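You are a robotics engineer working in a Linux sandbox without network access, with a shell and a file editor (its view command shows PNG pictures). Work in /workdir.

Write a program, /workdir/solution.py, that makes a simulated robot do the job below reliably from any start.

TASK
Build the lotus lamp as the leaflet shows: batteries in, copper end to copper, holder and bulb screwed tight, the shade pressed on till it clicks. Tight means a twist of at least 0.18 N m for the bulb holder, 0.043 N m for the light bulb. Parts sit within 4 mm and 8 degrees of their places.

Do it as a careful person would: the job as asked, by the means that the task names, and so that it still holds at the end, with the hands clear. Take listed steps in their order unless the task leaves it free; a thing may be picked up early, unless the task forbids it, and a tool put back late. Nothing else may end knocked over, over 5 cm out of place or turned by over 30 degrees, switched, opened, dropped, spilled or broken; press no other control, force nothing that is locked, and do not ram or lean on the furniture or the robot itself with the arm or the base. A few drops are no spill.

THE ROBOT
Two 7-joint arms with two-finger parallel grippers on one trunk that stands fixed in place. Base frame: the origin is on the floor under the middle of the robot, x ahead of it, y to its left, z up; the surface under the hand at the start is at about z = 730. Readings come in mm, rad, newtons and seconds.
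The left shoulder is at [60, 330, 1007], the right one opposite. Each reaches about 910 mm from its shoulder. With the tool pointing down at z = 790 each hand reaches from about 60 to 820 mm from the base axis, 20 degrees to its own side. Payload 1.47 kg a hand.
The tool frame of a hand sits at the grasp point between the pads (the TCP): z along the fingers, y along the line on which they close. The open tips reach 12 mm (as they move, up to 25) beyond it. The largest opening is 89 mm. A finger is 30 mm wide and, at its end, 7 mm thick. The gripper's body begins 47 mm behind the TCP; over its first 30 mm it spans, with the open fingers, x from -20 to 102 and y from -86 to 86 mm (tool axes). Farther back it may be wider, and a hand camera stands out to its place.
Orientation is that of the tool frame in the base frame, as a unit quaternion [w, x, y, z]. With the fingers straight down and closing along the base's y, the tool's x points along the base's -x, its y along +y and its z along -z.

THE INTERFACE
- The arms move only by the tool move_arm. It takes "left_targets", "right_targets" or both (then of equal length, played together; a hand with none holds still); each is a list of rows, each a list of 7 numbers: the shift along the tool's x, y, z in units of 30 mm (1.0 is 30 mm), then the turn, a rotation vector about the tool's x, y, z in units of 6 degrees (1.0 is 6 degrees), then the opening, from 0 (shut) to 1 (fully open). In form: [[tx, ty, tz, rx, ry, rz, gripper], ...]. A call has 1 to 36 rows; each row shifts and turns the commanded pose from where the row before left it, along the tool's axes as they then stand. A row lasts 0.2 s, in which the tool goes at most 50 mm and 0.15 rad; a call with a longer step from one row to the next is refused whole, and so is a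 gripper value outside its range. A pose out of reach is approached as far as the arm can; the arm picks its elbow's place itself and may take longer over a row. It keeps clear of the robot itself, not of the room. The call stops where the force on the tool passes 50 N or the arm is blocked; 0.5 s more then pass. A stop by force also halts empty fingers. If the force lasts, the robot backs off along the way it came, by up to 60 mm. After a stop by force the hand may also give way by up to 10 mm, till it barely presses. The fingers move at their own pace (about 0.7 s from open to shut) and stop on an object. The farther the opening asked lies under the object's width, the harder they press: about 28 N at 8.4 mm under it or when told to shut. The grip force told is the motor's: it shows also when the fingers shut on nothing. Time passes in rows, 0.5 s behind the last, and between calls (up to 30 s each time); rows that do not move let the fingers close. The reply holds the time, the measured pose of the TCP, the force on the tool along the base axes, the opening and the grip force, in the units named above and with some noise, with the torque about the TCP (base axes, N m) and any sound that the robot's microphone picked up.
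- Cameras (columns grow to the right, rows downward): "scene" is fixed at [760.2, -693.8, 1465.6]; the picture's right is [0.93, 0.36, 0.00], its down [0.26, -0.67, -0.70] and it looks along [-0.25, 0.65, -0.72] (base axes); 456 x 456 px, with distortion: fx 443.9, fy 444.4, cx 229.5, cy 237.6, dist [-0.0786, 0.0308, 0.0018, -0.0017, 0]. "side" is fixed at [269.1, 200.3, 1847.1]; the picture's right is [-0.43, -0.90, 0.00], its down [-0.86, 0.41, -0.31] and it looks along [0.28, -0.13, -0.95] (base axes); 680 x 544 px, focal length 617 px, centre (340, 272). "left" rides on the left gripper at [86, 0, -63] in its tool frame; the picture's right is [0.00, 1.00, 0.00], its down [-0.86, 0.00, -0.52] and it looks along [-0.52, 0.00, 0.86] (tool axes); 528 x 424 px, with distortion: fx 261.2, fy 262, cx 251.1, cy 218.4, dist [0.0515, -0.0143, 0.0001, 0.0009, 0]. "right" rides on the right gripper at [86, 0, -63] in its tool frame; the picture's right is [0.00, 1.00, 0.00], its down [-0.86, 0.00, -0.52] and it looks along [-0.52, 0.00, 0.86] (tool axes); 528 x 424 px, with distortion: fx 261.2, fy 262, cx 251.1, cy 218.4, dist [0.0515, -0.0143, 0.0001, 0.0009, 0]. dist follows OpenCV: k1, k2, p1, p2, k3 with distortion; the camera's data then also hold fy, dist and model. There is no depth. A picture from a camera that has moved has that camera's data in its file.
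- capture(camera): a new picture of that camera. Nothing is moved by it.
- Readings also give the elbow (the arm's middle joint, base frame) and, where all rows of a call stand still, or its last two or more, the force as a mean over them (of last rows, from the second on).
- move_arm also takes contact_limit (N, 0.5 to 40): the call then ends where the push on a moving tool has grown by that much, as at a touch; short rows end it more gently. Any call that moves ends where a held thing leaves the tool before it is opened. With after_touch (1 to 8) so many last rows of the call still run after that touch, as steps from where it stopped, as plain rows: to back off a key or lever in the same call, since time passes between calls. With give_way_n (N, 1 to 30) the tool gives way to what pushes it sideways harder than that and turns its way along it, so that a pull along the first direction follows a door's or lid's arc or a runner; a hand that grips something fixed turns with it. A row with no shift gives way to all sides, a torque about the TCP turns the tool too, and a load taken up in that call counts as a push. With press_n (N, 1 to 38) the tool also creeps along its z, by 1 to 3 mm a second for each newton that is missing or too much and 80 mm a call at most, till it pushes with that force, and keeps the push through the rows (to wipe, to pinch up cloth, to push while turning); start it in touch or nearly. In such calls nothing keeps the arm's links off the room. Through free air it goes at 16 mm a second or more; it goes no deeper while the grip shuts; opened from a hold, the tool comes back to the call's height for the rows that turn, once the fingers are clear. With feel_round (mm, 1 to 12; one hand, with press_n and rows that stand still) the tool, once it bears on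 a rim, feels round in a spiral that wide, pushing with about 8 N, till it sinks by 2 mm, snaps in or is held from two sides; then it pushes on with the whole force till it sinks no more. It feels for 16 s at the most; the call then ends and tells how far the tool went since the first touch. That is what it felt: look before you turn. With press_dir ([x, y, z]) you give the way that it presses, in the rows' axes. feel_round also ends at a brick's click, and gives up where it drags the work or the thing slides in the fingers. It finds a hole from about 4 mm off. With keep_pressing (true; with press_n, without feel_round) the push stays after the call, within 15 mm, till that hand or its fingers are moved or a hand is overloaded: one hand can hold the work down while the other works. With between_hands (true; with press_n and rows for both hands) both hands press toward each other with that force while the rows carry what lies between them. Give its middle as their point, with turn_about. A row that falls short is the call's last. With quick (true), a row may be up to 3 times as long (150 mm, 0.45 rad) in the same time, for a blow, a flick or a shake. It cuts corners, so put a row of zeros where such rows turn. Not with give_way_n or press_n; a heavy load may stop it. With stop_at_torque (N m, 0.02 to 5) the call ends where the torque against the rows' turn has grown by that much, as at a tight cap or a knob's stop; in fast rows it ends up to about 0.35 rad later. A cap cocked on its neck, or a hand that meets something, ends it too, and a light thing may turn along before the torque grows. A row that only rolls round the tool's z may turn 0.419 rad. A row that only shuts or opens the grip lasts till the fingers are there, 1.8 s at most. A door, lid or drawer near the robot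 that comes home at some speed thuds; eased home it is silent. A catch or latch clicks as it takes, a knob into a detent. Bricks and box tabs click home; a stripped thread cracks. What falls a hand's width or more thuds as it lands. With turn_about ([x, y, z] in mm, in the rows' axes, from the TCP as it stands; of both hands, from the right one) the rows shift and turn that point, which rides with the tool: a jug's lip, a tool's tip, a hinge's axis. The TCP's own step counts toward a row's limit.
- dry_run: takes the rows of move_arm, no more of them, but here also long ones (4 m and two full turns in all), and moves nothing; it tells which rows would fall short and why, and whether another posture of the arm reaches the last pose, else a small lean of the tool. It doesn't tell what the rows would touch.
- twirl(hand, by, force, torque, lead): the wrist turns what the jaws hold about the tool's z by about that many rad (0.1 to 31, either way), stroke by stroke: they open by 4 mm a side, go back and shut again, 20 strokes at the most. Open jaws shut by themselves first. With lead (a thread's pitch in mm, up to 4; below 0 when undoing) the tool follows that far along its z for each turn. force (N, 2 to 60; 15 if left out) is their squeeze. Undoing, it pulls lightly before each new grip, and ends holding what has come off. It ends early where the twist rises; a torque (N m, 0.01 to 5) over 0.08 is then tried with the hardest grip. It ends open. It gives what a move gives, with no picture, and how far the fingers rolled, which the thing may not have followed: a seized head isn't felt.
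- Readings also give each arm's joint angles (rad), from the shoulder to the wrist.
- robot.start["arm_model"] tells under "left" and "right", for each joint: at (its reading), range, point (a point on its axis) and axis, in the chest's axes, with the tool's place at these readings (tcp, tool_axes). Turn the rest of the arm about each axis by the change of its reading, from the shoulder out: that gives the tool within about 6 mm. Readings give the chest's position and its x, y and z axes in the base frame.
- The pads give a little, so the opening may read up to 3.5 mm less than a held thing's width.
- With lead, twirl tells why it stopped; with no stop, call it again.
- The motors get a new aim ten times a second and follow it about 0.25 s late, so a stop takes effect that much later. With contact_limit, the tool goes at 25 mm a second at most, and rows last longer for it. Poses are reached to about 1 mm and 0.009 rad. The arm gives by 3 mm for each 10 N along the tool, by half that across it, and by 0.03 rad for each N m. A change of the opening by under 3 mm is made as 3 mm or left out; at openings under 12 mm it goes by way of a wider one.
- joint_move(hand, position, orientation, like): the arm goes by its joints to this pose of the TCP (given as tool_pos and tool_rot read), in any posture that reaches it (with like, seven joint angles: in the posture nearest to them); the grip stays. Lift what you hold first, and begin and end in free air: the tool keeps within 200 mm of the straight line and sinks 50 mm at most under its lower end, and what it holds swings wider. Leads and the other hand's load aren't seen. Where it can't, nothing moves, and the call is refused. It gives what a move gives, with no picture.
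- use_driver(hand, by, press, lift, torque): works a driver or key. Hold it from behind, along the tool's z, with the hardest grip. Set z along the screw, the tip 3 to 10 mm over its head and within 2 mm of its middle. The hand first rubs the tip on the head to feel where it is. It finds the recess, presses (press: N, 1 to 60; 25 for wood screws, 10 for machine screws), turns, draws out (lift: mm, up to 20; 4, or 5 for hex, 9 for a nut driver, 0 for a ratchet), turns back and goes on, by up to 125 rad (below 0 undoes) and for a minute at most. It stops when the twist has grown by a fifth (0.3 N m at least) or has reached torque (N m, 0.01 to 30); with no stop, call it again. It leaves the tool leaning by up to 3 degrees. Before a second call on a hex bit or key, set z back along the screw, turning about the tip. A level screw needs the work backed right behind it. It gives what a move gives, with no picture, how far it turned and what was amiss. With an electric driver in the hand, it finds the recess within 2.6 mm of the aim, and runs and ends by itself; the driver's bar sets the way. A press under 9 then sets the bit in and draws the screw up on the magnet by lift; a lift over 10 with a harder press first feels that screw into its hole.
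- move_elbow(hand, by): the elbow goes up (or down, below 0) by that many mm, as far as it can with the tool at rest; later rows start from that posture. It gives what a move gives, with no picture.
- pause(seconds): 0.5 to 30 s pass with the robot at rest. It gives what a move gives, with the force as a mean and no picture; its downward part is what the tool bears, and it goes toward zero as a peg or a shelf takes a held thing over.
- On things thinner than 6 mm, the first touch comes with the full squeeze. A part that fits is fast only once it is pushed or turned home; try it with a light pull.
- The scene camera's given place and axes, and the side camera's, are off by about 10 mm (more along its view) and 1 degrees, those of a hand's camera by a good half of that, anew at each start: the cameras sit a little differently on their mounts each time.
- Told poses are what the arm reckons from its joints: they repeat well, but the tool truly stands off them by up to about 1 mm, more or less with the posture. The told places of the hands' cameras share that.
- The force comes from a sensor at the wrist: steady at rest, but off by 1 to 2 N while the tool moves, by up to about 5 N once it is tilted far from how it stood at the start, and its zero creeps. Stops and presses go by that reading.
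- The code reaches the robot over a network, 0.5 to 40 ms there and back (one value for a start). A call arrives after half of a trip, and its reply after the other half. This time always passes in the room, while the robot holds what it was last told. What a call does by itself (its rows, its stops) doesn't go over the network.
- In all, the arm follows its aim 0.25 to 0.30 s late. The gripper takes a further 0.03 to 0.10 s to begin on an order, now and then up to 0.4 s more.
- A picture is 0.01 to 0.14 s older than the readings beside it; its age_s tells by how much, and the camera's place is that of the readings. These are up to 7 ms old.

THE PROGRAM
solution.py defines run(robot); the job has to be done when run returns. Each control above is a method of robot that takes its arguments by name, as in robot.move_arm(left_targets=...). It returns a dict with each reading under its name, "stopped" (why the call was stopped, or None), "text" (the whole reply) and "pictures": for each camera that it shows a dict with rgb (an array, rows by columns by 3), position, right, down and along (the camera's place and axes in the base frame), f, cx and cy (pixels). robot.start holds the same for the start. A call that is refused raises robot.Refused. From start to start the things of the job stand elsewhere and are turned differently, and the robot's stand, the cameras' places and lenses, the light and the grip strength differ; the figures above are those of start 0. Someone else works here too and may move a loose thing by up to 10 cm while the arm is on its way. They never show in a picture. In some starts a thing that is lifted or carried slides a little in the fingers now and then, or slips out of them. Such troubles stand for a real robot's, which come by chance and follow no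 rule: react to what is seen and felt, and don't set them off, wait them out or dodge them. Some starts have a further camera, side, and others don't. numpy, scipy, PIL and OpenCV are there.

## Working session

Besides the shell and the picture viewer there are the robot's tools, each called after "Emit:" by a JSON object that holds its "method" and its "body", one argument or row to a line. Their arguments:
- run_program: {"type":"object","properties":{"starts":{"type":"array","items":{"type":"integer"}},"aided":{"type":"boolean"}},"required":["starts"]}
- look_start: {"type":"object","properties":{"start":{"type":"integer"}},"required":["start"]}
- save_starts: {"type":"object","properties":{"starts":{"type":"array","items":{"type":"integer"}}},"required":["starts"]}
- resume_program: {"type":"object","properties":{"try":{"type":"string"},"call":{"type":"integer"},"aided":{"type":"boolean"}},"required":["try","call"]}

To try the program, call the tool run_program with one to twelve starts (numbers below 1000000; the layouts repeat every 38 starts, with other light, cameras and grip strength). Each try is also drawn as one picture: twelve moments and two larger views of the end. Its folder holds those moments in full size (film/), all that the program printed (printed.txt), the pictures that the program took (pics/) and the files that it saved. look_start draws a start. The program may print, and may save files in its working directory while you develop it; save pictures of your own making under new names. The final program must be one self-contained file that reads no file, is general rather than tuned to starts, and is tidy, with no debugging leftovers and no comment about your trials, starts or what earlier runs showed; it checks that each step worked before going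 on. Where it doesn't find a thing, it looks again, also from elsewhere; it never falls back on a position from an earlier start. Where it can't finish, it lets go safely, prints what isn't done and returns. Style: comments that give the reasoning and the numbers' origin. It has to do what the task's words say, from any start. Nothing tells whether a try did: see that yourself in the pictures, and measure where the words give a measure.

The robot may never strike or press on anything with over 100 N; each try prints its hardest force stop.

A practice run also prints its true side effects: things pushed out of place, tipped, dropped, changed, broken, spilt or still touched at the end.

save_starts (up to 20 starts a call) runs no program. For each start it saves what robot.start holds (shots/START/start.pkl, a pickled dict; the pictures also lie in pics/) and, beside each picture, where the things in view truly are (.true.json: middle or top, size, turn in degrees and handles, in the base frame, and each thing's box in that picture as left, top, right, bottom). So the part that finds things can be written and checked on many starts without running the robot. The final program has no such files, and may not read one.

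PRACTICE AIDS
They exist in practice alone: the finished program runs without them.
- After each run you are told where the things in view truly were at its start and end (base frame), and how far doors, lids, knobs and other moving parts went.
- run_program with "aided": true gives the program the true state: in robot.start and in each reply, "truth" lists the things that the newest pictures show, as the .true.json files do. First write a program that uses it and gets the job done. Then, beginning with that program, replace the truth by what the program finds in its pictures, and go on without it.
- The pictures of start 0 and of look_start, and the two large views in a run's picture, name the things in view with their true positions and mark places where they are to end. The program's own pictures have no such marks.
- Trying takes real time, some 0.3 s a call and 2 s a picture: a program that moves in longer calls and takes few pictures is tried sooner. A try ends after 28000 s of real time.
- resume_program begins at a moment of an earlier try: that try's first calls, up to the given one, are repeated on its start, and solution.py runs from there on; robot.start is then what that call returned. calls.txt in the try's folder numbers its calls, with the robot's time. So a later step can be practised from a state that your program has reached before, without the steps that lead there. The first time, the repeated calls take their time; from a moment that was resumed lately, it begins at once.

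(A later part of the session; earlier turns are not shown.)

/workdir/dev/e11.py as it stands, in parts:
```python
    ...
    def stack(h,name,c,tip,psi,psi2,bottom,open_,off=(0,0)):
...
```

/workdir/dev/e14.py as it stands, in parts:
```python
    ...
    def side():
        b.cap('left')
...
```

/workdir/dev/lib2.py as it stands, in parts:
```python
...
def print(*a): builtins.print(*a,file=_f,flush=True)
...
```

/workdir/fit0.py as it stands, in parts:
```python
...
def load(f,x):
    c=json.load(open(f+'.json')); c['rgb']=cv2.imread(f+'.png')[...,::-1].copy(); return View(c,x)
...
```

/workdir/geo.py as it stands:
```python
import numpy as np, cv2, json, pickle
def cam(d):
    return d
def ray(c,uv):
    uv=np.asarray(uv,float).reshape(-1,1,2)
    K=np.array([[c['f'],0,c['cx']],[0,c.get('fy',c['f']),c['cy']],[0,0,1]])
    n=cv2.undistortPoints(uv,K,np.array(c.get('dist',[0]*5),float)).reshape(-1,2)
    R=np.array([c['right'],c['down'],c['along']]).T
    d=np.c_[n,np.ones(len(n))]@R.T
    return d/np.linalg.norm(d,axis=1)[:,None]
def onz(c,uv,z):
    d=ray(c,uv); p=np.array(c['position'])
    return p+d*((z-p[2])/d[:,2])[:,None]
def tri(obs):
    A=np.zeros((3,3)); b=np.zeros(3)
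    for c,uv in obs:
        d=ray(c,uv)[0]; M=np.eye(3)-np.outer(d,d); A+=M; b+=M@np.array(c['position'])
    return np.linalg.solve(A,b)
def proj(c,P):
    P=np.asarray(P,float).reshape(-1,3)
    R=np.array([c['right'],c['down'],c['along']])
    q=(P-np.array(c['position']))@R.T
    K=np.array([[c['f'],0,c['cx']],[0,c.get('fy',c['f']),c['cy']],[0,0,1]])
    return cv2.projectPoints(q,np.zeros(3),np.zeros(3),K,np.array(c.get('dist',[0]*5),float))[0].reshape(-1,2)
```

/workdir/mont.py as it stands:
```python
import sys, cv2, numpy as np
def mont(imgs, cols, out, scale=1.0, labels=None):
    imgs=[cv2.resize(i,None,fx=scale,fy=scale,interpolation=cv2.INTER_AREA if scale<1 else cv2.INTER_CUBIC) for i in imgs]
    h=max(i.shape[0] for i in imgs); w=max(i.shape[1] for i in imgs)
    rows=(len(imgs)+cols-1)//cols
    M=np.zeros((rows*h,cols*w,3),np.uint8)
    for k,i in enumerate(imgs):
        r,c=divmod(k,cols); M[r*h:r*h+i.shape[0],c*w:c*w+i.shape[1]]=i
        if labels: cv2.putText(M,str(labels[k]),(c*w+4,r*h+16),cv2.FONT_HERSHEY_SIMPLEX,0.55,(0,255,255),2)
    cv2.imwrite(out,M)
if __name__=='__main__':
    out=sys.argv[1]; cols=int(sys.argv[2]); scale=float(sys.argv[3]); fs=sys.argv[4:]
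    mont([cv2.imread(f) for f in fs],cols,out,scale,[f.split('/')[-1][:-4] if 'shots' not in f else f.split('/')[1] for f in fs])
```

```bash
cd /workdir; python3 mont.py tmp/a.png 4 0.75 $(ls runs/004_start0/pics/*.png | grep -v 000_); cat dev/e2.py | head -30
```

```text
def run(robot):
    b=Bot(robot)
    R=tool()
    b.go('right',[400,-330,1070])
    for x,y in [(466,348),(460,267),(377,260),(368,474),(593,257),(658,482)]:
        b.go('left',[x+50,y,815],R); b.cap('left')
    b.go('left',[600,300,1010],R)
    b.go('left',[555+60,79,1010],R); b.cap('left')
    b.go('left',[555+20,79+10,985],R); b.cap('left')
    b.go('left',[555,200,1010],R)
    b.go('left',[555,200,800],tool(-90))
    b.go('left',[555,79+62,790],tool(-90)); b.cap('left')
    b.go('left',[555,200,800],tool(-90))
    b.go('left',[555,200,940],tool(-90))
    b.go('left',[555,79+55,935],tool(-90)); b.cap('left')
    b.go('left',[500,330,1010],R)
    for x,y in [(390,-150),(452,-219),(400,-280),(450,-310),(330,-400),(560,-90),(606,-37),(667,-179),(619,-357)]:
        b.go('right',[x+50,y,800 if y<-100 else 820],R); b.cap('right')
    b.go('right',[500,-330,1010],R)
```

View /workdir/tmp/a.png

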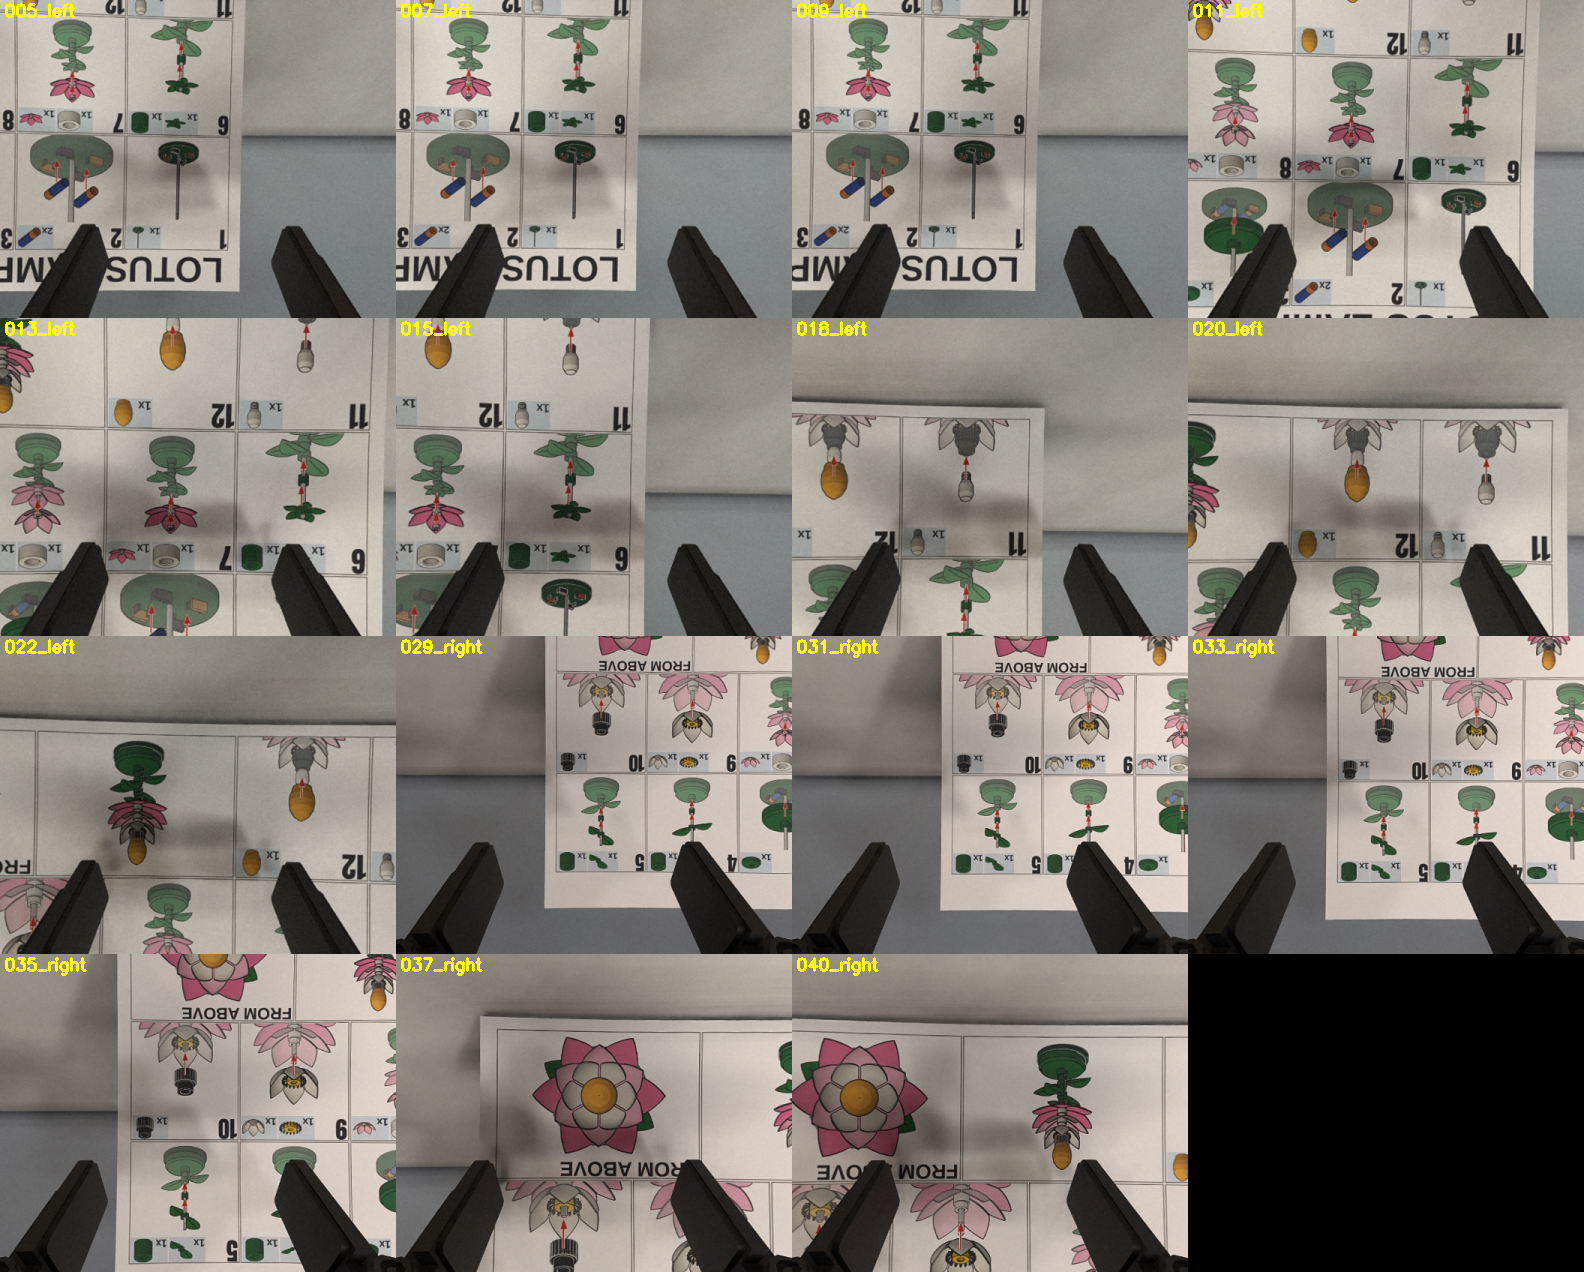

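```bash
cd /workdir; cat > leaf2.py <<'E'
from geo import *
from mont import mont
up=np.array([0.5,0,0.866]); n=np.array([-0.866,0,0.5])
def panel(name,uv,half=35,S=7.5):
    f='runs/004_start0/pics/'+name; c=json.load(open(f+'.json')); im=cv2.imread(f+'.png')
    d=ray(c,uv)[0]; p=np.array(c['position']); o=p+d*((np.array([805,295,731.])-p)@n)/(d@n)
    u,v=np.meshgrid(np.arange(-half*S,half*S)/S,np.arange(-half*S,half*S)/S)
    P=o+u[...,None]*np.array([0,-1,0])-v[...,None]*up
    q=proj(c,P.reshape(-1,3)).reshape(*u.shape,2).astype(np.float32)
    w=cv2.remap(im,q[...,0],q[...,1],cv2.INTER_CUBIC); return (255*np.clip(w/200.,0,1)**.7).astype(np.uint8)
k=1/.75
L=[panel('011_left',((1350-1188)*k,222*k),42,6.25),panel('029_right',((692-396)*k,(812-636)*k)),panel('035_right',(185*k,(1187-954)*k)),panel('013_left',(303*k,(477-318)*k)),panel('013_left',(172*k,(483-318)*k)),panel('037_right',((599-396)*k,(1096-954)*k),42,6.25)]
mont(L,3,'tmp/a.png')
E
python3 leaf2.py
```

```text
(no output)
```

View /workdir/tmp/a.png

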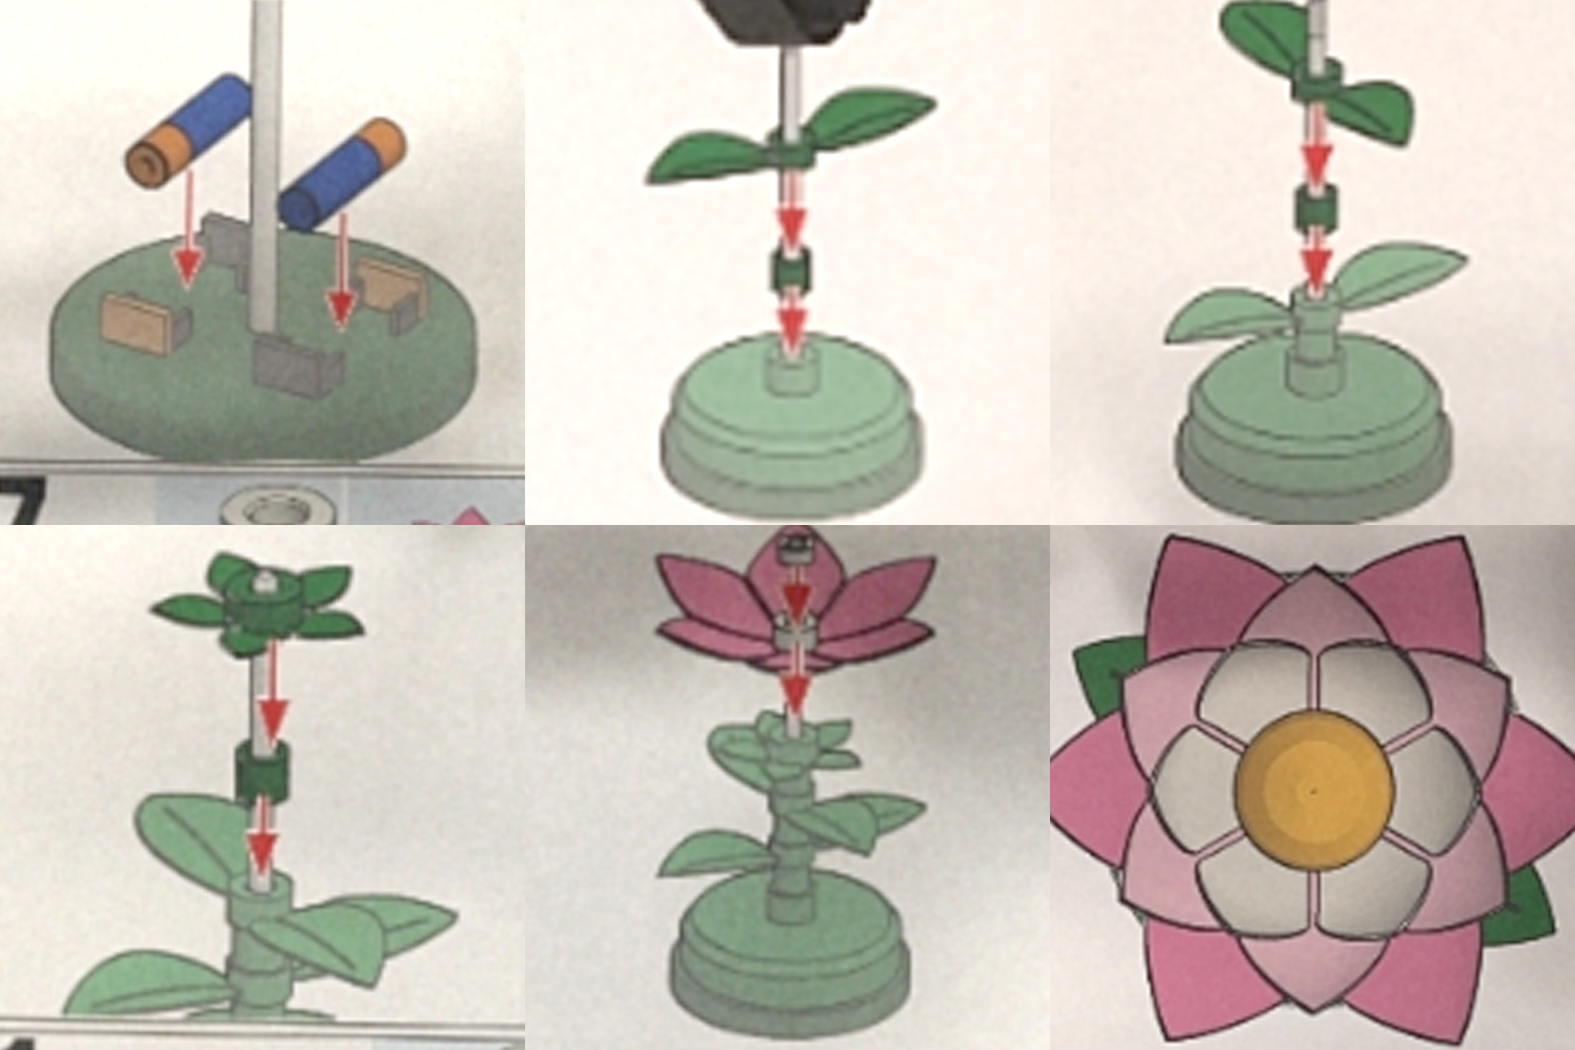

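```bash
cd /workdir; cat > tru.py <<'E'
import json,glob,pickle,numpy as np
def truth(s):
    th={}
    for f in glob.glob(f'/workdir/shots/{s%38}/pics/*.true.json'):
        for t in json.load(open(f))['things']: th[(t['name'],tuple(t['centre']))]=t
    return list(th.values())
E
python3 - <<'E'
from tru import *
SH=np.array([[60,330],[60,-330]])
for s in range(38):
    T=truth(s); d=pickle.load(open(f'shots/{s}/start.pkl','rb')); f=[t for t in T if t['name']=='lamp foot'][0]
    far=[]
    for t in T:
        v=np.array(t['centre'][:2])-SH; r=np.linalg.norm(v,axis=1); k=r.argmin()
        if r[k]>690 and t is not f: far.append((t['name'][:4],int(r[k]),int((t['yaw']-np.degrees(np.arctan2(v[k][1],v[k][0]))+90)%180-90),t['tilt']))
    near=sorted((int(np.hypot(*(np.array(t['centre'][:2])-f['centre'][:2]))),t['name'][-6:]) for t in T if t is not f)[:2]
    print(s,f['centre'][:2],np.linalg.norm(np.array(f['centre'][:2])-SH,axis=1).astype(int),'z0',d['left_tool_pos'][2],d['right_tool_pos'][2],d['chest position'][2],near,far)
print(d['arm_model']['right'])
E
```

```text
0 [555.0, 79.0] [555 642] z0 1000.6 1070.0 1006.8 [(108, 'sleeve'), (182, 'l tier')] []
1 [589.0, 160.0] [555 721] z0 998.4 1016.2 1007.0 [(137, 'spacer'), (164, 'attery')] [('leaf', 758, -77, 0), ('larg', 739, -13, 0)]
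2 [664.0, 141.0] [632 765] z0 1023.3 987.7 1007.2 [(155, 'sleeve'), (172, 'l tier')] [('leaf', 701, 83, 0)]
3 [568.0, 64.0] [573 642] z0 1058.9 999.9 1007.0 [(161, 'spacer'), (174, 'sleeve')] []
4 [442.0, 151.0] [421 614] z0 982.0 1055.1 1007.0 [(135, 'spacer'), (198, 'attery')] []
5 [616.0, 97.0] [602 701] z0 1069.1 1072.7 1007.0 [(124, 'sleeve'), (164, 'sleeve')] [('foot', 717, 23, 4), ('leaf', 759, 24, 0), ('larg', 704, -6, 0), ('medi', 731, 76, 0)]
6 [635.0, 95.0] [621 715] z0 979.4 1073.0 1007.0 [(153, 'spacer'), (157, 'f pair')] [('foot', 712, -57, 5), ('leaf', 771, -88, 19), ('medi', 701, -72, 0)]
7 [713.0, 57.0] [707 759] z0 1050.5 1028.3 1007.3 [(150, 'f pair'), (176, 'l tier')] [('foot', 709, 78, 5), ('leaf', 723, -30, 22), ('larg', 704, 55, 0)]
8 [520.0, 156.0] [491 669] z0 1082.9 1008.3 1007.1 [(155, 'spacer'), (157, 'f pair')] [('leaf', 695, 74, 0)]
9 [426.0, 52.0] [459 529] z0 997.7 993.8 1007.0 [(122, ' crown'), (130, 'sleeve')] []
10 [669.0, 198.0] [623 806] z0 1070.0 1032.4 1007.2 [(171, 'f pair'), (229, 'spacer')] [('leaf', 751, -81, 0), ('larg', 702, -29, 0)]
11 [573.0, -28.0] [625 595] z0 1084.4 1074.8 1006.9 [(163, 'attery'), (192, ' crown')] [('stem', 713, 37, 0), ('larg', 714, -1, 0), ('medi', 701, 37, 0)]
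12 [585.0, 196.0] [541 743] z0 1035.9 1021.5 1006.8 [(148, 'spacer'), (157, 'sleeve')] [('leaf', 715, 27, 21)]
13 [617.0, 90.0] [606 697] z0 1064.4 1086.1 1007.2 [(174, ' crown'), (176, 'spacer')] [('foot', 701, -54, 5), ('leaf', 755, 86, 22)]
14 [707.0, 79.0] [693 765] z0 1054.6 1067.3 1006.9 [(191, 'l tier'), (207, 'f pair')] [('foot', 696, -26, 5), ('stem', 696, 0, 0), ('leaf', 738, -8, 10), ('medi', 701, 35, 0)]
15 [568.0, 52.0] [579 635] z0 1017.8 981.1 1007.1 [(171, ' crown'), (220, 'attery')] []
16 [606.0, 1.0] [637 638] z0 996.1 1025.8 1007.0 [(183, 'l tier'), (188, 'sleeve')] []
17 [559.0, 121.0] [541 672] z0 1066.9 1083.0 1006.8 [(170, 'sleeve'), (178, 'spacer')] []
18 [580.0, 177.0] [542 726] z0 1072.6 1054.5 1007.1 [(165, 'l tier'), (226, 'f pair')] []
19 [549.0, 98.0] [541 649] z0 1073.1 1029.0 1006.8 [(159, 'sleeve'), (173, 'attery')] [('leaf', 700, 69, 0)]
20 [571.0, 13.0] [601 615] z0 1058.0 1080.0 1007.3 [(176, ' crown'), (186, 'f pair')] []
21 [552.0, 149.0] [524 686] z0 1059.4 1023.6 1006.9 [(168, ' crown'), (199, 'l tier')] []
22 [549.0, 1.0] [589 590] z0 1060.1 1086.1 1006.7 [(190, ' crown'), (201, 'attery')] []
23 [584.0, 175.0] [546 727] z0 1086.1 1029.3 1006.9 [(166, 'attery'), (172, 'l tier')] [('leaf', 757, -70, 0), ('larg', 710, -85, 0)]
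24 [661.0, 174.0] [620 784] z0 985.7 984.8 1007.0 [(205, 'f pair'), (211, 'attery')] [('foot', 718, 31, 4), ('stem', 723, -49, 0), ('leaf', 744, 64, 0), ('larg', 765, -28, 0)]
25 [553.0, 87.0] [549 645] z0 1021.9 1012.2 1006.9 [(161, ' crown'), (186, 'sleeve')] [('leaf', 693, 15, 12)]
26 [637.0, -14.0] [671 657] z0 1016.4 1015.9 1007.0 [(155, 'spacer'), (175, 'sleeve')] [('stem', 713, 5, 0), ('larg', 694, -25, 0)]
27 [629.0, 103.0] [612 715] z0 1070.2 1053.8 1007.0 [(131, 'sleeve'), (157, 'spacer')] [('foot', 762, -18, 0), ('leaf', 794, 44, 0), ('larg', 766, -6, 11), ('medi', 728, -75, 0)]
28 [500.0, 148.0] [476 649] z0 1012.5 1019.9 1007.0 [(193, 'sleeve'), (209, 'l tier')] []
29 [632.0, 49.0] [637 686] z0 1006.1 1027.9 1006.9 [(152, ' crown'), (180, 'f pair')] [('leaf', 690, 75, 0)]
30 [512.0, 49.0] [532 589] z0 1077.5 1038.2 1007.0 [(191, ' crown'), (219, 'f pair')] []
31 [549.0, -14.0] [597 582] z0 1003.3 1084.3 1007.0 [(167, 'l tier'), (183, 'attery')] []
32 [473.0, 148.0] [451 631] z0 1060.9 1014.7 1007.2 [(191, 'sleeve'), (202, 'l tier')] []
33 [556.0, 61.0] [564 631] z0 1031.1 1086.7 1007.1 [(125, 'spacer'), (191, 'attery')] [('leaf', 726, -65, 21), ('medi', 729, -17, 18)]
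34 [686.0, 90.0] [670 753] z0 976.9 1086.6 1007.0 [(178, ' crown'), (199, 'f pair')] [('foot', 705, -70, 5), ('leaf', 730, 49, 0), ('larg', 711, -29, 0), ('medi', 690, -52, 0)]
35 [729.0, 20.0] [737 755] z0 1053.3 997.3 1007.0 [(198, 'f pair'), (201, 'sleeve')] [('foot', 752, 71, 5), ('leaf', 749, 78, 0), ('larg', 692, -73, 0), ('medi', 718, -7, 0)]
36 [519.0, 145.0] [494 660] z0 993.7 1012.7 1006.8 [(149, 'sleeve'), (192, ' crown')] []
37 [626.0, 19.0] [645 664] z0 1029.7 1081.9 1006.9 [(145, ' crown'), (166, 'spacer')] [('leaf', 729, 87, 22), ('medi', 706, -68, 0)]
{'at': [1.27479, -0.79046, -0.7011, 2.16787, -0.47665, 1.62455, -2.4302], 'range': [[-3.05433, 3.05433], [-2.02458, 2.05949], [-3.05433, 3.05433], [-0.05236, 3.15905], [-3.05433, 3.05433], [-1.65806, 3.10669], [-3.05433, 3.05433]], 'point': [[60.0, -330.0, 0.0], [60.0, -330.0, 0.0], [-0.8, -529.2, 206.1], [39.9, -512.1, 234.6], [319.4, -318.2, 321.8], [319.4, -318.2, 321.8], [376.9, -268.6, 224.8]], 'axis': [[0.0, 0.0, 1.0], [-0.9565, 0.2918, 0.0], [-0.2074, -0.6798, 0.7035], [-0.5985, 0.657, 0.4584], [0.7565, 0.6518, 0.0536], [-0.6527, 0.7576, 0.0004], [-0.0003, 0.0002, -1.0]], 'slides': [False, False, False, False, False, False, False], 'tcp': [376.9, -268.5, 75.0], 'tool_axes': [[-1.0, 0.0002, 0.0003], [0.0002, 1.0, 0.0002], [-0.0003, 0.0002, -1.0]]}
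```

```bash
mkdir -p /workdir/src; cd /workdir; cat > src/a_base.py <<'E'
import itertools

import cv2
import numpy as np
from scipy.optimize import least_squares
from scipy.spatial.transform import Rotation

UP = np.array([0.0, 0.0, 1.0])
TABLE = 730.0           # given height of the table top
BOARD = TABLE + 6       # the two parts boards are 6 mm thick
FULL_GAP = 88.8         # finger gap that the opening 1 reads


class Trouble(Exception):
    """A step did not go as planned; it can be tried again after a fresh look."""


class GiveUp(Exception):
    """The job cannot be finished."""


# ---------------------------------------------------------------- geometry
# Poses are 4 x 4 matrices in the base frame, lengths are in mm, angles in degrees.

def unit(v):
    return v / np.maximum(np.linalg.norm(v, axis=-1, keepdims=True), 1e-9)


def wrap(angle, period=360.0):
    return (angle + period / 2) % period - period / 2


def bearing(v):
    return np.degrees(np.arctan2(v[1], v[0]))


def level(angle):
    """The level unit vector with that bearing."""
    return np.array([np.cos(np.radians(angle)), np.sin(np.radians(angle)), 0.0])


def turn(vector):
    """Rotation matrix of a rotation vector in degrees."""
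    return cv2.Rodrigues(np.radians(np.array(vector, float)))[0]


def turn_vector(rot):
    return np.degrees(Rotation.from_matrix(rot).as_rotvec())


def swing(a, b):
    """Rotation vector of the shortest turn that takes direction a to direction b."""
    axis = np.cross(a, b)
    return unit(axis) * np.degrees(np.arctan2(np.linalg.norm(axis), a @ b))


def pose(position=(0, 0, 0), rot=np.eye(3)):
    result = np.eye(4)
    result[:3, :3], result[:3, 3] = rot, position
    return result


def shifted(frame, by):
    return pose(frame[:3, 3] + by, frame[:3, :3])


def carry(frame, points):
    return points @ frame[:3, :3].T + frame[:3, 3]


inverse = np.linalg.inv
FINGERS_DOWN = np.diag([1.0, -1.0, -1.0])


def tool(yaw, lean=0.0):
    """Tool orientation with the camera side toward yaw and the fingers leaning toward that side."""
    return turn(UP * yaw) @ turn([0, -lean, 0]) @ FINGERS_DOWN


def split(rot):
    """A tool orientation as (swing of the fingers from straight down, yaw of the camera side)."""
    tip = swing(-UP, rot[:, 2])
    return tip, bearing(turn(-tip) @ rot[:, 0])
E
cat > src/b_arm.py <<'E'


# ---------------------------------------------------------------- the arms

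CAMERA = np.array([86.0, 0.0, -63.0])   # given place of a hand's camera in the tool frame
CAMERA_TILT = 31.0                      # it looks back toward the fingers by this much


class Arm:
    """One arm. Rows count from the commanded pose, so that pose is tracked here."""

    def __init__(self, robot, side):
        self.robot, self.side = robot, side
        self.sign = 1 if side == "left" else -1
        self.shoulder = np.array([60.0, 330.0 * self.sign, 1007.0])
        self.mount = np.zeros(6)        # how the camera sits off its told place
        self.heard = ""
        self.read(robot.start)
        self.command, self.adrift = self.pose, False
        self.opening = min(1.0, self.gap / FULL_GAP)

    def read(self, reply):
        w, x, y, z = reply[self.side + "_tool_rot"]
        self.pose = pose(reply[self.side + "_tool_pos"], Rotation.from_quat([x, y, z, w]).as_matrix())
        self.force = np.array(reply[self.side + "_wrist_force"])
        self.gap = reply[self.side + "_finger_gap"]
        self.squeeze = reply[self.side + "_finger_force"]
        self.joints = np.degrees(reply[self.side + "_joint angles"])
        self.stopped = reply.get("stopped") or ""
        self.heard += " ".join(line for line in reply.get("text", "").splitlines() if "heard" in line)

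    def heading(self, point):
        return bearing(point[:2] - self.shoulder[:2])

    def roll(self, goal):
        """About how far the last joint stands from the middle of its range of +-175 degrees."""
        return wrap(split(goal[:3, :3])[1] - self.heading(goal[:3, 3]))

    def stretch(self, goal):
        """Distance from shoulder to wrist (640 at most); the wrist is 247 up the tool and 76 beside it."""
        wrist = goal[:3, 3] - 247 * goal[:3, 2] - self.shoulder
        along = wrist @ goal[:3, 2]
        return np.hypot(np.linalg.norm(wrist - along * goal[:3, 2]) - 76, along)

    def path(self, goals, step=45.0):
        """Poses, one a row, through the goals. The yaw takes the way round that the last joint allows."""
        at, (tip, yaw) = self.command[:3, 3], split(self.command[:3, :3])
        near = self.heading(at) + self.sign * self.joints[6]
        yaw = near + wrap(yaw - near)
        poses = []
        for goal in goals:
            to, (to_tip, to_yaw) = goal[:3, 3], split(goal[:3, :3])
            if abs(wrap(to_yaw - yaw)) < 25 and np.linalg.norm(to - at) < 150:
                to_yaw = yaw + wrap(to_yaw - yaw)
            else:
                to_yaw = self.heading(to) + self.roll(goal)
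            angle = np.linalg.norm(to_tip - tip) + abs(to_yaw - yaw)
            count = int(max(np.linalg.norm(to - at) / step, angle / min(8.0, step))) + 1    # a row may turn 8.6
            for t in np.arange(1, count + 1) / count:
                rot = turn(tip + (to_tip - tip) * t) @ tool(yaw + (to_yaw - yaw) * t)
                poses.append(pose(at + (to - at) * t, rot))
            at, tip, yaw = to, to_tip, to_yaw
        return poses

    def rows(self, poses):
        steps = [inverse(a) @ b for a, b in zip([self.command] + poses, poses)]
        rows = [np.r_[s[:3, 3] / 30, turn_vector(s[:3, :3]) / 6, self.opening] for s in steps]
        return {self.side + "_targets": np.round(rows, 6).tolist()}

    def can_reach(self, *goals):
        poses = self.path(goals)
        poses = poses[::-(len(poses) // 36 + 1)][::-1]
        return "every row is in reach" in self.robot.dry_run(**self.rows(poses))["text"]

    def run(self, poses, **options):
        for first in range(0, len(poses), 36):
            batch = poses[first:first + 36]
            self.read(self.robot.move_arm(**self.rows(batch), **options))
            self.command = batch[-1]
            if self.stopped:
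                break

    def lose_track(self):
        self.command, self.adrift = self.pose, True

    def move(self, *goals, gap=None, step=45.0, free=True):
        """Goes through the goals and checks the arrival. free: the tool ends touching nothing."""
        if gap is not None:
            self.opening = min(1.0, gap / FULL_GAP)
        self.run(self.path(goals, step) + [goals[-1]])
        miss = inverse(self.command) @ self.pose
        far = np.linalg.norm(miss[:3, 3]) > 6 or np.linalg.norm(turn_vector(miss[:3, :3])) > 3
        if self.stopped or (far and not self.adrift):
            self.lose_track()
            raise Trouble(f"the {self.side} hand did not arrive ({self.stopped or 'out of reach'})")
        if free:
            # The joints stick by about 0.5 mm, so one reading corrects only a third of the belief.
            share = 1.0 if self.adrift else 0.35
            self.command = self.command @ pose(miss[:3, 3] * share, turn(turn_vector(miss[:3, :3]) * share))
            self.adrift = False

    def touch(self, goal, limit, step=4.0):
        """Goes straight toward the goal; true if a push of that many newtons ended it early."""
        start = self.command[:3, 3]
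        self.run(self.path([goal], step), contact_limit=limit)
        if not self.stopped:
            return False
        if "as much as was asked" not in self.stopped:
            self.lose_track()
            raise Trouble(f"the {self.side} hand was stopped ({self.stopped})")
        way = unit(goal[:3, 3] - start)
        self.command = pose(start + way * ((self.pose[:3, 3] - start) @ way), goal[:3, :3])
        return True

    def fingers(self, gap):
        self.opening = min(1.0, gap / FULL_GAP)
        self.run([self.command] * 3)

    def press(self, newtons, **options):
        """Pushes straight down, however the tool stands."""
        self.run([self.command] * 2, press_n=newtons, press_dir=(-self.command[2, :3]).tolist(), **options)
        self.lose_track()

    def look(self):
        return View(self.robot.capture(camera=self.side)["pictures"][self.side], self)
E
cat > src/c_view.py <<'E'


# ---------------------------------------------------------------- pictures

class View:
    """A picture of a hand's camera with the camera's corrected place."""

    def __init__(self, picture, arm):
        self.rgb = np.ascontiguousarray(picture["rgb"], np.uint8)
        self.focal = np.array([picture["f"], picture.get("fy", picture["f"])], float)
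        self.centre = np.array([picture["cx"], picture["cy"]], float)
        self.dist = np.array(picture.get("dist", [0] * 5), float)
        axes = Rotation.from_matrix(np.array([picture["right"], picture["down"], picture["along"]]).T)
        self.told = pose(picture["position"], axes.as_matrix())
        self.hand, self.gap = arm.pose, arm.gap
        self.correct(arm.mount)
        # Logarithms make contrast independent of the light's strength: brightness, red-green, yellow-blue.
        log = np.log(cv2.GaussianBlur(self.rgb.astype(np.float32), (0, 0), 0.6) + 16)
        red, green, blue = cv2.split(log)
        self.tones = np.dstack([log.mean(2), 1.3 * (red - green), 1.3 * ((red + green) / 2 - blue)])

    def correct(self, mount):
        frame = self.told @ pose(mount[:3], turn(mount[3:]))
        self.eye, self.axes = frame[:3, 3], frame[:3, :3]

    def project(self, points):
        q = (points - self.eye) @ self.axes
        depth = np.maximum(q[..., 2], 1e-3)
        x, y = np.clip(q[..., 0] / depth, -2, 2), np.clip(q[..., 1] / depth, -2, 2)
        k1, k2, p1, p2, k3 = self.dist
        r = np.minimum(x * x + y * y, 3)
        k = 1 + r * (k1 + r * (k2 + r * k3))
        bent = [x * k + 2 * p1 * x * y + p2 * (r + 2 * x * x), y * k + p1 * (r + 2 * y * y) + 2 * p2 * x * y]
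        return np.stack(bent, -1) * self.focal + self.centre

    def rays(self, pixels):
        """Unit directions of these pixels in the camera's own axes."""
        flat = ((pixels - self.centre) / self.focal).reshape(-1, 1, 2)
        flat = cv2.undistortPoints(flat, np.eye(3), self.dist).reshape(-1, 2)
        return unit(np.c_[flat, np.ones(len(flat))])

    def sample(self, image, points):
        """Values of the image where a 2D array of points shows; 0 outside the picture."""
        return cv2.remap(image, self.project(points).astype(np.float32), None, cv2.INTER_LINEAR)
E
cat > src/dbg.py <<'E'


import builtins, pickle, time
_log = open('log.txt', 'a')
np.set_printoptions(precision=2, suppress=True, linewidth=200)
def say(*a): builtins.print(*a, file=_log, flush=True)
_shots = []
_look = Arm.look
def look(self):
    pic = self.robot.capture(camera=self.side)["pictures"][self.side]
    _shots.append(dict(side=self.side, pose=self.pose, gap=self.gap, pic=pic))
    return View(pic, self)
Arm.look = look
def dump(): pickle.dump(_shots, open('shots.pkl', 'wb'))
E
cat > dev/s1.py <<'E'
def rest(arm): return pose([380, 60 + 370 * arm.sign, 1080], tool(0))
def survey_poses(arm):
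    spots = [(430, 470, -50, 31), (430, 250, 0, 31), (400, 250, 0, 62), (430, 30, 50, 31), (690, 30, 10, 31), (690, 250, -20, 31), (690, 250, 0, 0), (690, 470, 20, 31)]
    for x, y, yaw, lean in spots:
        eye = np.array([x, 85 + y * arm.sign, 0.0]); rot = tool(arm.heading(eye) + yaw * arm.sign, lean)
        at = eye - rot @ CAMERA; at[2] = 1030
        yield pose(at, rot)
def run(robot):
    arms = [Arm(robot, s) for s in ('left', 'right')]
    for arm in arms:
        up = shifted(arm.pose, UP * (1080 - arm.pose[2, 3]))
        arm.move(up, pose(rest(arm)[:3, 3], up[:3, :3]), gap=FULL_GAP); say(arm.joints)
    for arm in arms: arm.move(rest(arm)); say(arm.joints)
    for arm in arms:
        for g in survey_poses(arm):
            try: arm.move(g)
            except Trouble as e: say(e, g[:3, 3], arm.pose[:3, 3])
            arm.look(); say(arm.joints, arm.stretch(g))
        arm.move(rest(arm)); say('rest', arm.joints)
    dump()
E
cat src/a_base.py src/b_arm.py src/c_view.py src/dbg.py dev/s1.py > solution.py
```

```text
(no output)
```

Emit:
{"method": "run_program", "body": {
  "starts": [27],
  "aided": true
}}

```text
start 27: the program ran to its end; ended at 63 s after 39 calls; force stops 0; side effects: none; picture: runs/020_start27/film.png
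truly, at the start (base frame, mm): lamp foot middle [629.0, 103.0, 844.0], turned -122.0 degrees; battery middle [566.0, -80.0, 743.0], turned -94.0 degrees; battery middle [561.0, -144.0, 743.0], turned -94.0 degrees; foot cover middle [819.0, -261.0, 756.0], turned -13.0 degrees; stem sleeve middle [667.0, -158.0, 744.0], turned -130.0 degrees; leaf pair middle [820.0, -98.0, 743.0], turned -119.0 degrees; stem sleeve middle [610.0, -27.0, 738.0], turned 178.0 degrees; leaf pair middle [721.0, -143.0, 743.0], turned -94.0 degrees; stem sleeve middle [476.0, -55.0, 738.0], turned 104.0 degrees; calyx middle [590.0, 359.0, 743.0], turned -87.0 degrees; large petal tier middle [814.0, 470.0, 747.0], turned -176.0 degrees; spacer middle [510.0, 339.0, 740.0], turned -171.0 degrees; medium petal tier middle [788.0, 314.0, 757.0], turned -77.0 degrees; spacer middle [695.0, 246.0, 740.0], turned 2.0 degrees; small petal tier middle [554.0, 532.0, 758.0], turned -101.0 degrees; stamen crown middle [678.0, 327.0, 741.0], turned 5.0 degrees
truly, at the end (base frame, mm): lamp foot middle [629.0, 103.0, 844.0], turned -122.0 degrees; battery middle [566.0, -80.0, 743.0], turned -94.0 degrees; battery middle [561.0, -144.0, 743.0], turned -94.0 degrees; foot cover middle [819.0, -261.0, 756.0], turned -13.0 degrees; stem sleeve middle [667.0, -158.0, 744.0], turned -130.0 degrees; leaf pair middle [820.0, -98.0, 743.0], turned -119.0 degrees; stem sleeve middle [610.0, -27.0, 738.0], turned 178.0 degrees; leaf pair middle [721.0, -143.0, 743.0], turned -94.0 degrees; stem sleeve middle [476.0, -55.0, 738.0], turned 104.0 degrees; calyx middle [590.0, 359.0, 743.0], turned -87.0 degrees; large petal tier middle [814.0, 470.0, 747.0], turned -176.0 degrees; spacer middle [510.0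, 339.0, 740.0], turned -171.0 degrees; medium petal tier middle [788.0, 314.0, 757.0], turned -77.0 degrees; spacer middle [695.0, 246.0, 740.0], turned 2.0 degrees; small petal tier middle [554.0, 532.0, 758.0], turned -101.0 degrees; stamen crown middle [678.0, 327.0, 741.0], turned 5.0 degrees
```

```bash
cd /workdir; cat runs/020_start27/log.txt; python3 mont.py tmp/a.png 4 0.7 $(ls runs/020_start27/pics/*.png | grep -v 000_)
```

```text
[-35.29 -29.11  13.41 124.68   6.7   83.48 156.02]
[  68.58  -47.73  -41.2   124.62  -29.22   94.42 -144.21]
[  0.8  -28.82 -13.58 124.5   -6.7   83.71 -10.2 ]
[ 22.69 -31.68 -13.98 126.39  -7.22  84.8   11.29]
[  7.1  -38.1  -47.33 138.2   -2.01  51.28 -55.29] 350.5606858358998
[ -2.92 -56.61   2.18 160.89   2.58  44.58  -1.72] 238.44714045439446
[-16.1  -62.4   34.61 173.32  89.9   11.69 -61.82] 124.3765247589869
the left hand did not arrive (out of reach) [ 391.18  100.99 1030.  ] [ 415.1  335.5 1029.2]
[-16.21 -62.4   34.61 173.21  89.78  11.8  -61.71] 346.88880679437204
[-89.61 -33.4   97.92 106.11  43.6   42.   -15.7 ] 477.2596031825846
[-111.38  -14.73  101.01  111.73   41.48   43.49  -51.51] 454.05716957803435
[-123.47  -32.37  103.71   88.58   31.51   83.88  -20.8 ] 540.3171027552239
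[-127.88  -41.48   95.23  102.5    44.29   46.18   -3.5 ] 489.13497851881044
rest [-77.92 -42.    40.79 123.19  26.01  90.7  -44.81]
[ 28.42 -55.69 -45.89 145.99 -15.3   57.98 -44.81] 310.66744272544537
[ 29.11 -46.81  -4.53 156.7   -6.42  38.9    4.93] 260.11762530694915
[ 23.78 -43.77  -1.6  176.3   -9.28 -14.38   6.3 ] 156.8343603573003
[-17.42 -18.28  70.47 120.32 -11.4   49.68  64.8 ] 429.1493149148956
[-12.2   37.87  63.43  85.77 -55.12  52.31  41.6 ] 544.1981835290183
[-61.99  40.22  88.12 106.91 -44.12  44.98   4.53] 473.0988955141423
[-35.52  35.12  71.68  82.39 -33.17  85.77  20.28] 558.806217463605
[-69.61  12.2   73.28 111.73 -38.1   41.6   49.39] 456.17912791982747
rest [-113.62   46.7   139.8   124.9   -28.19   93.39   34.38]
```

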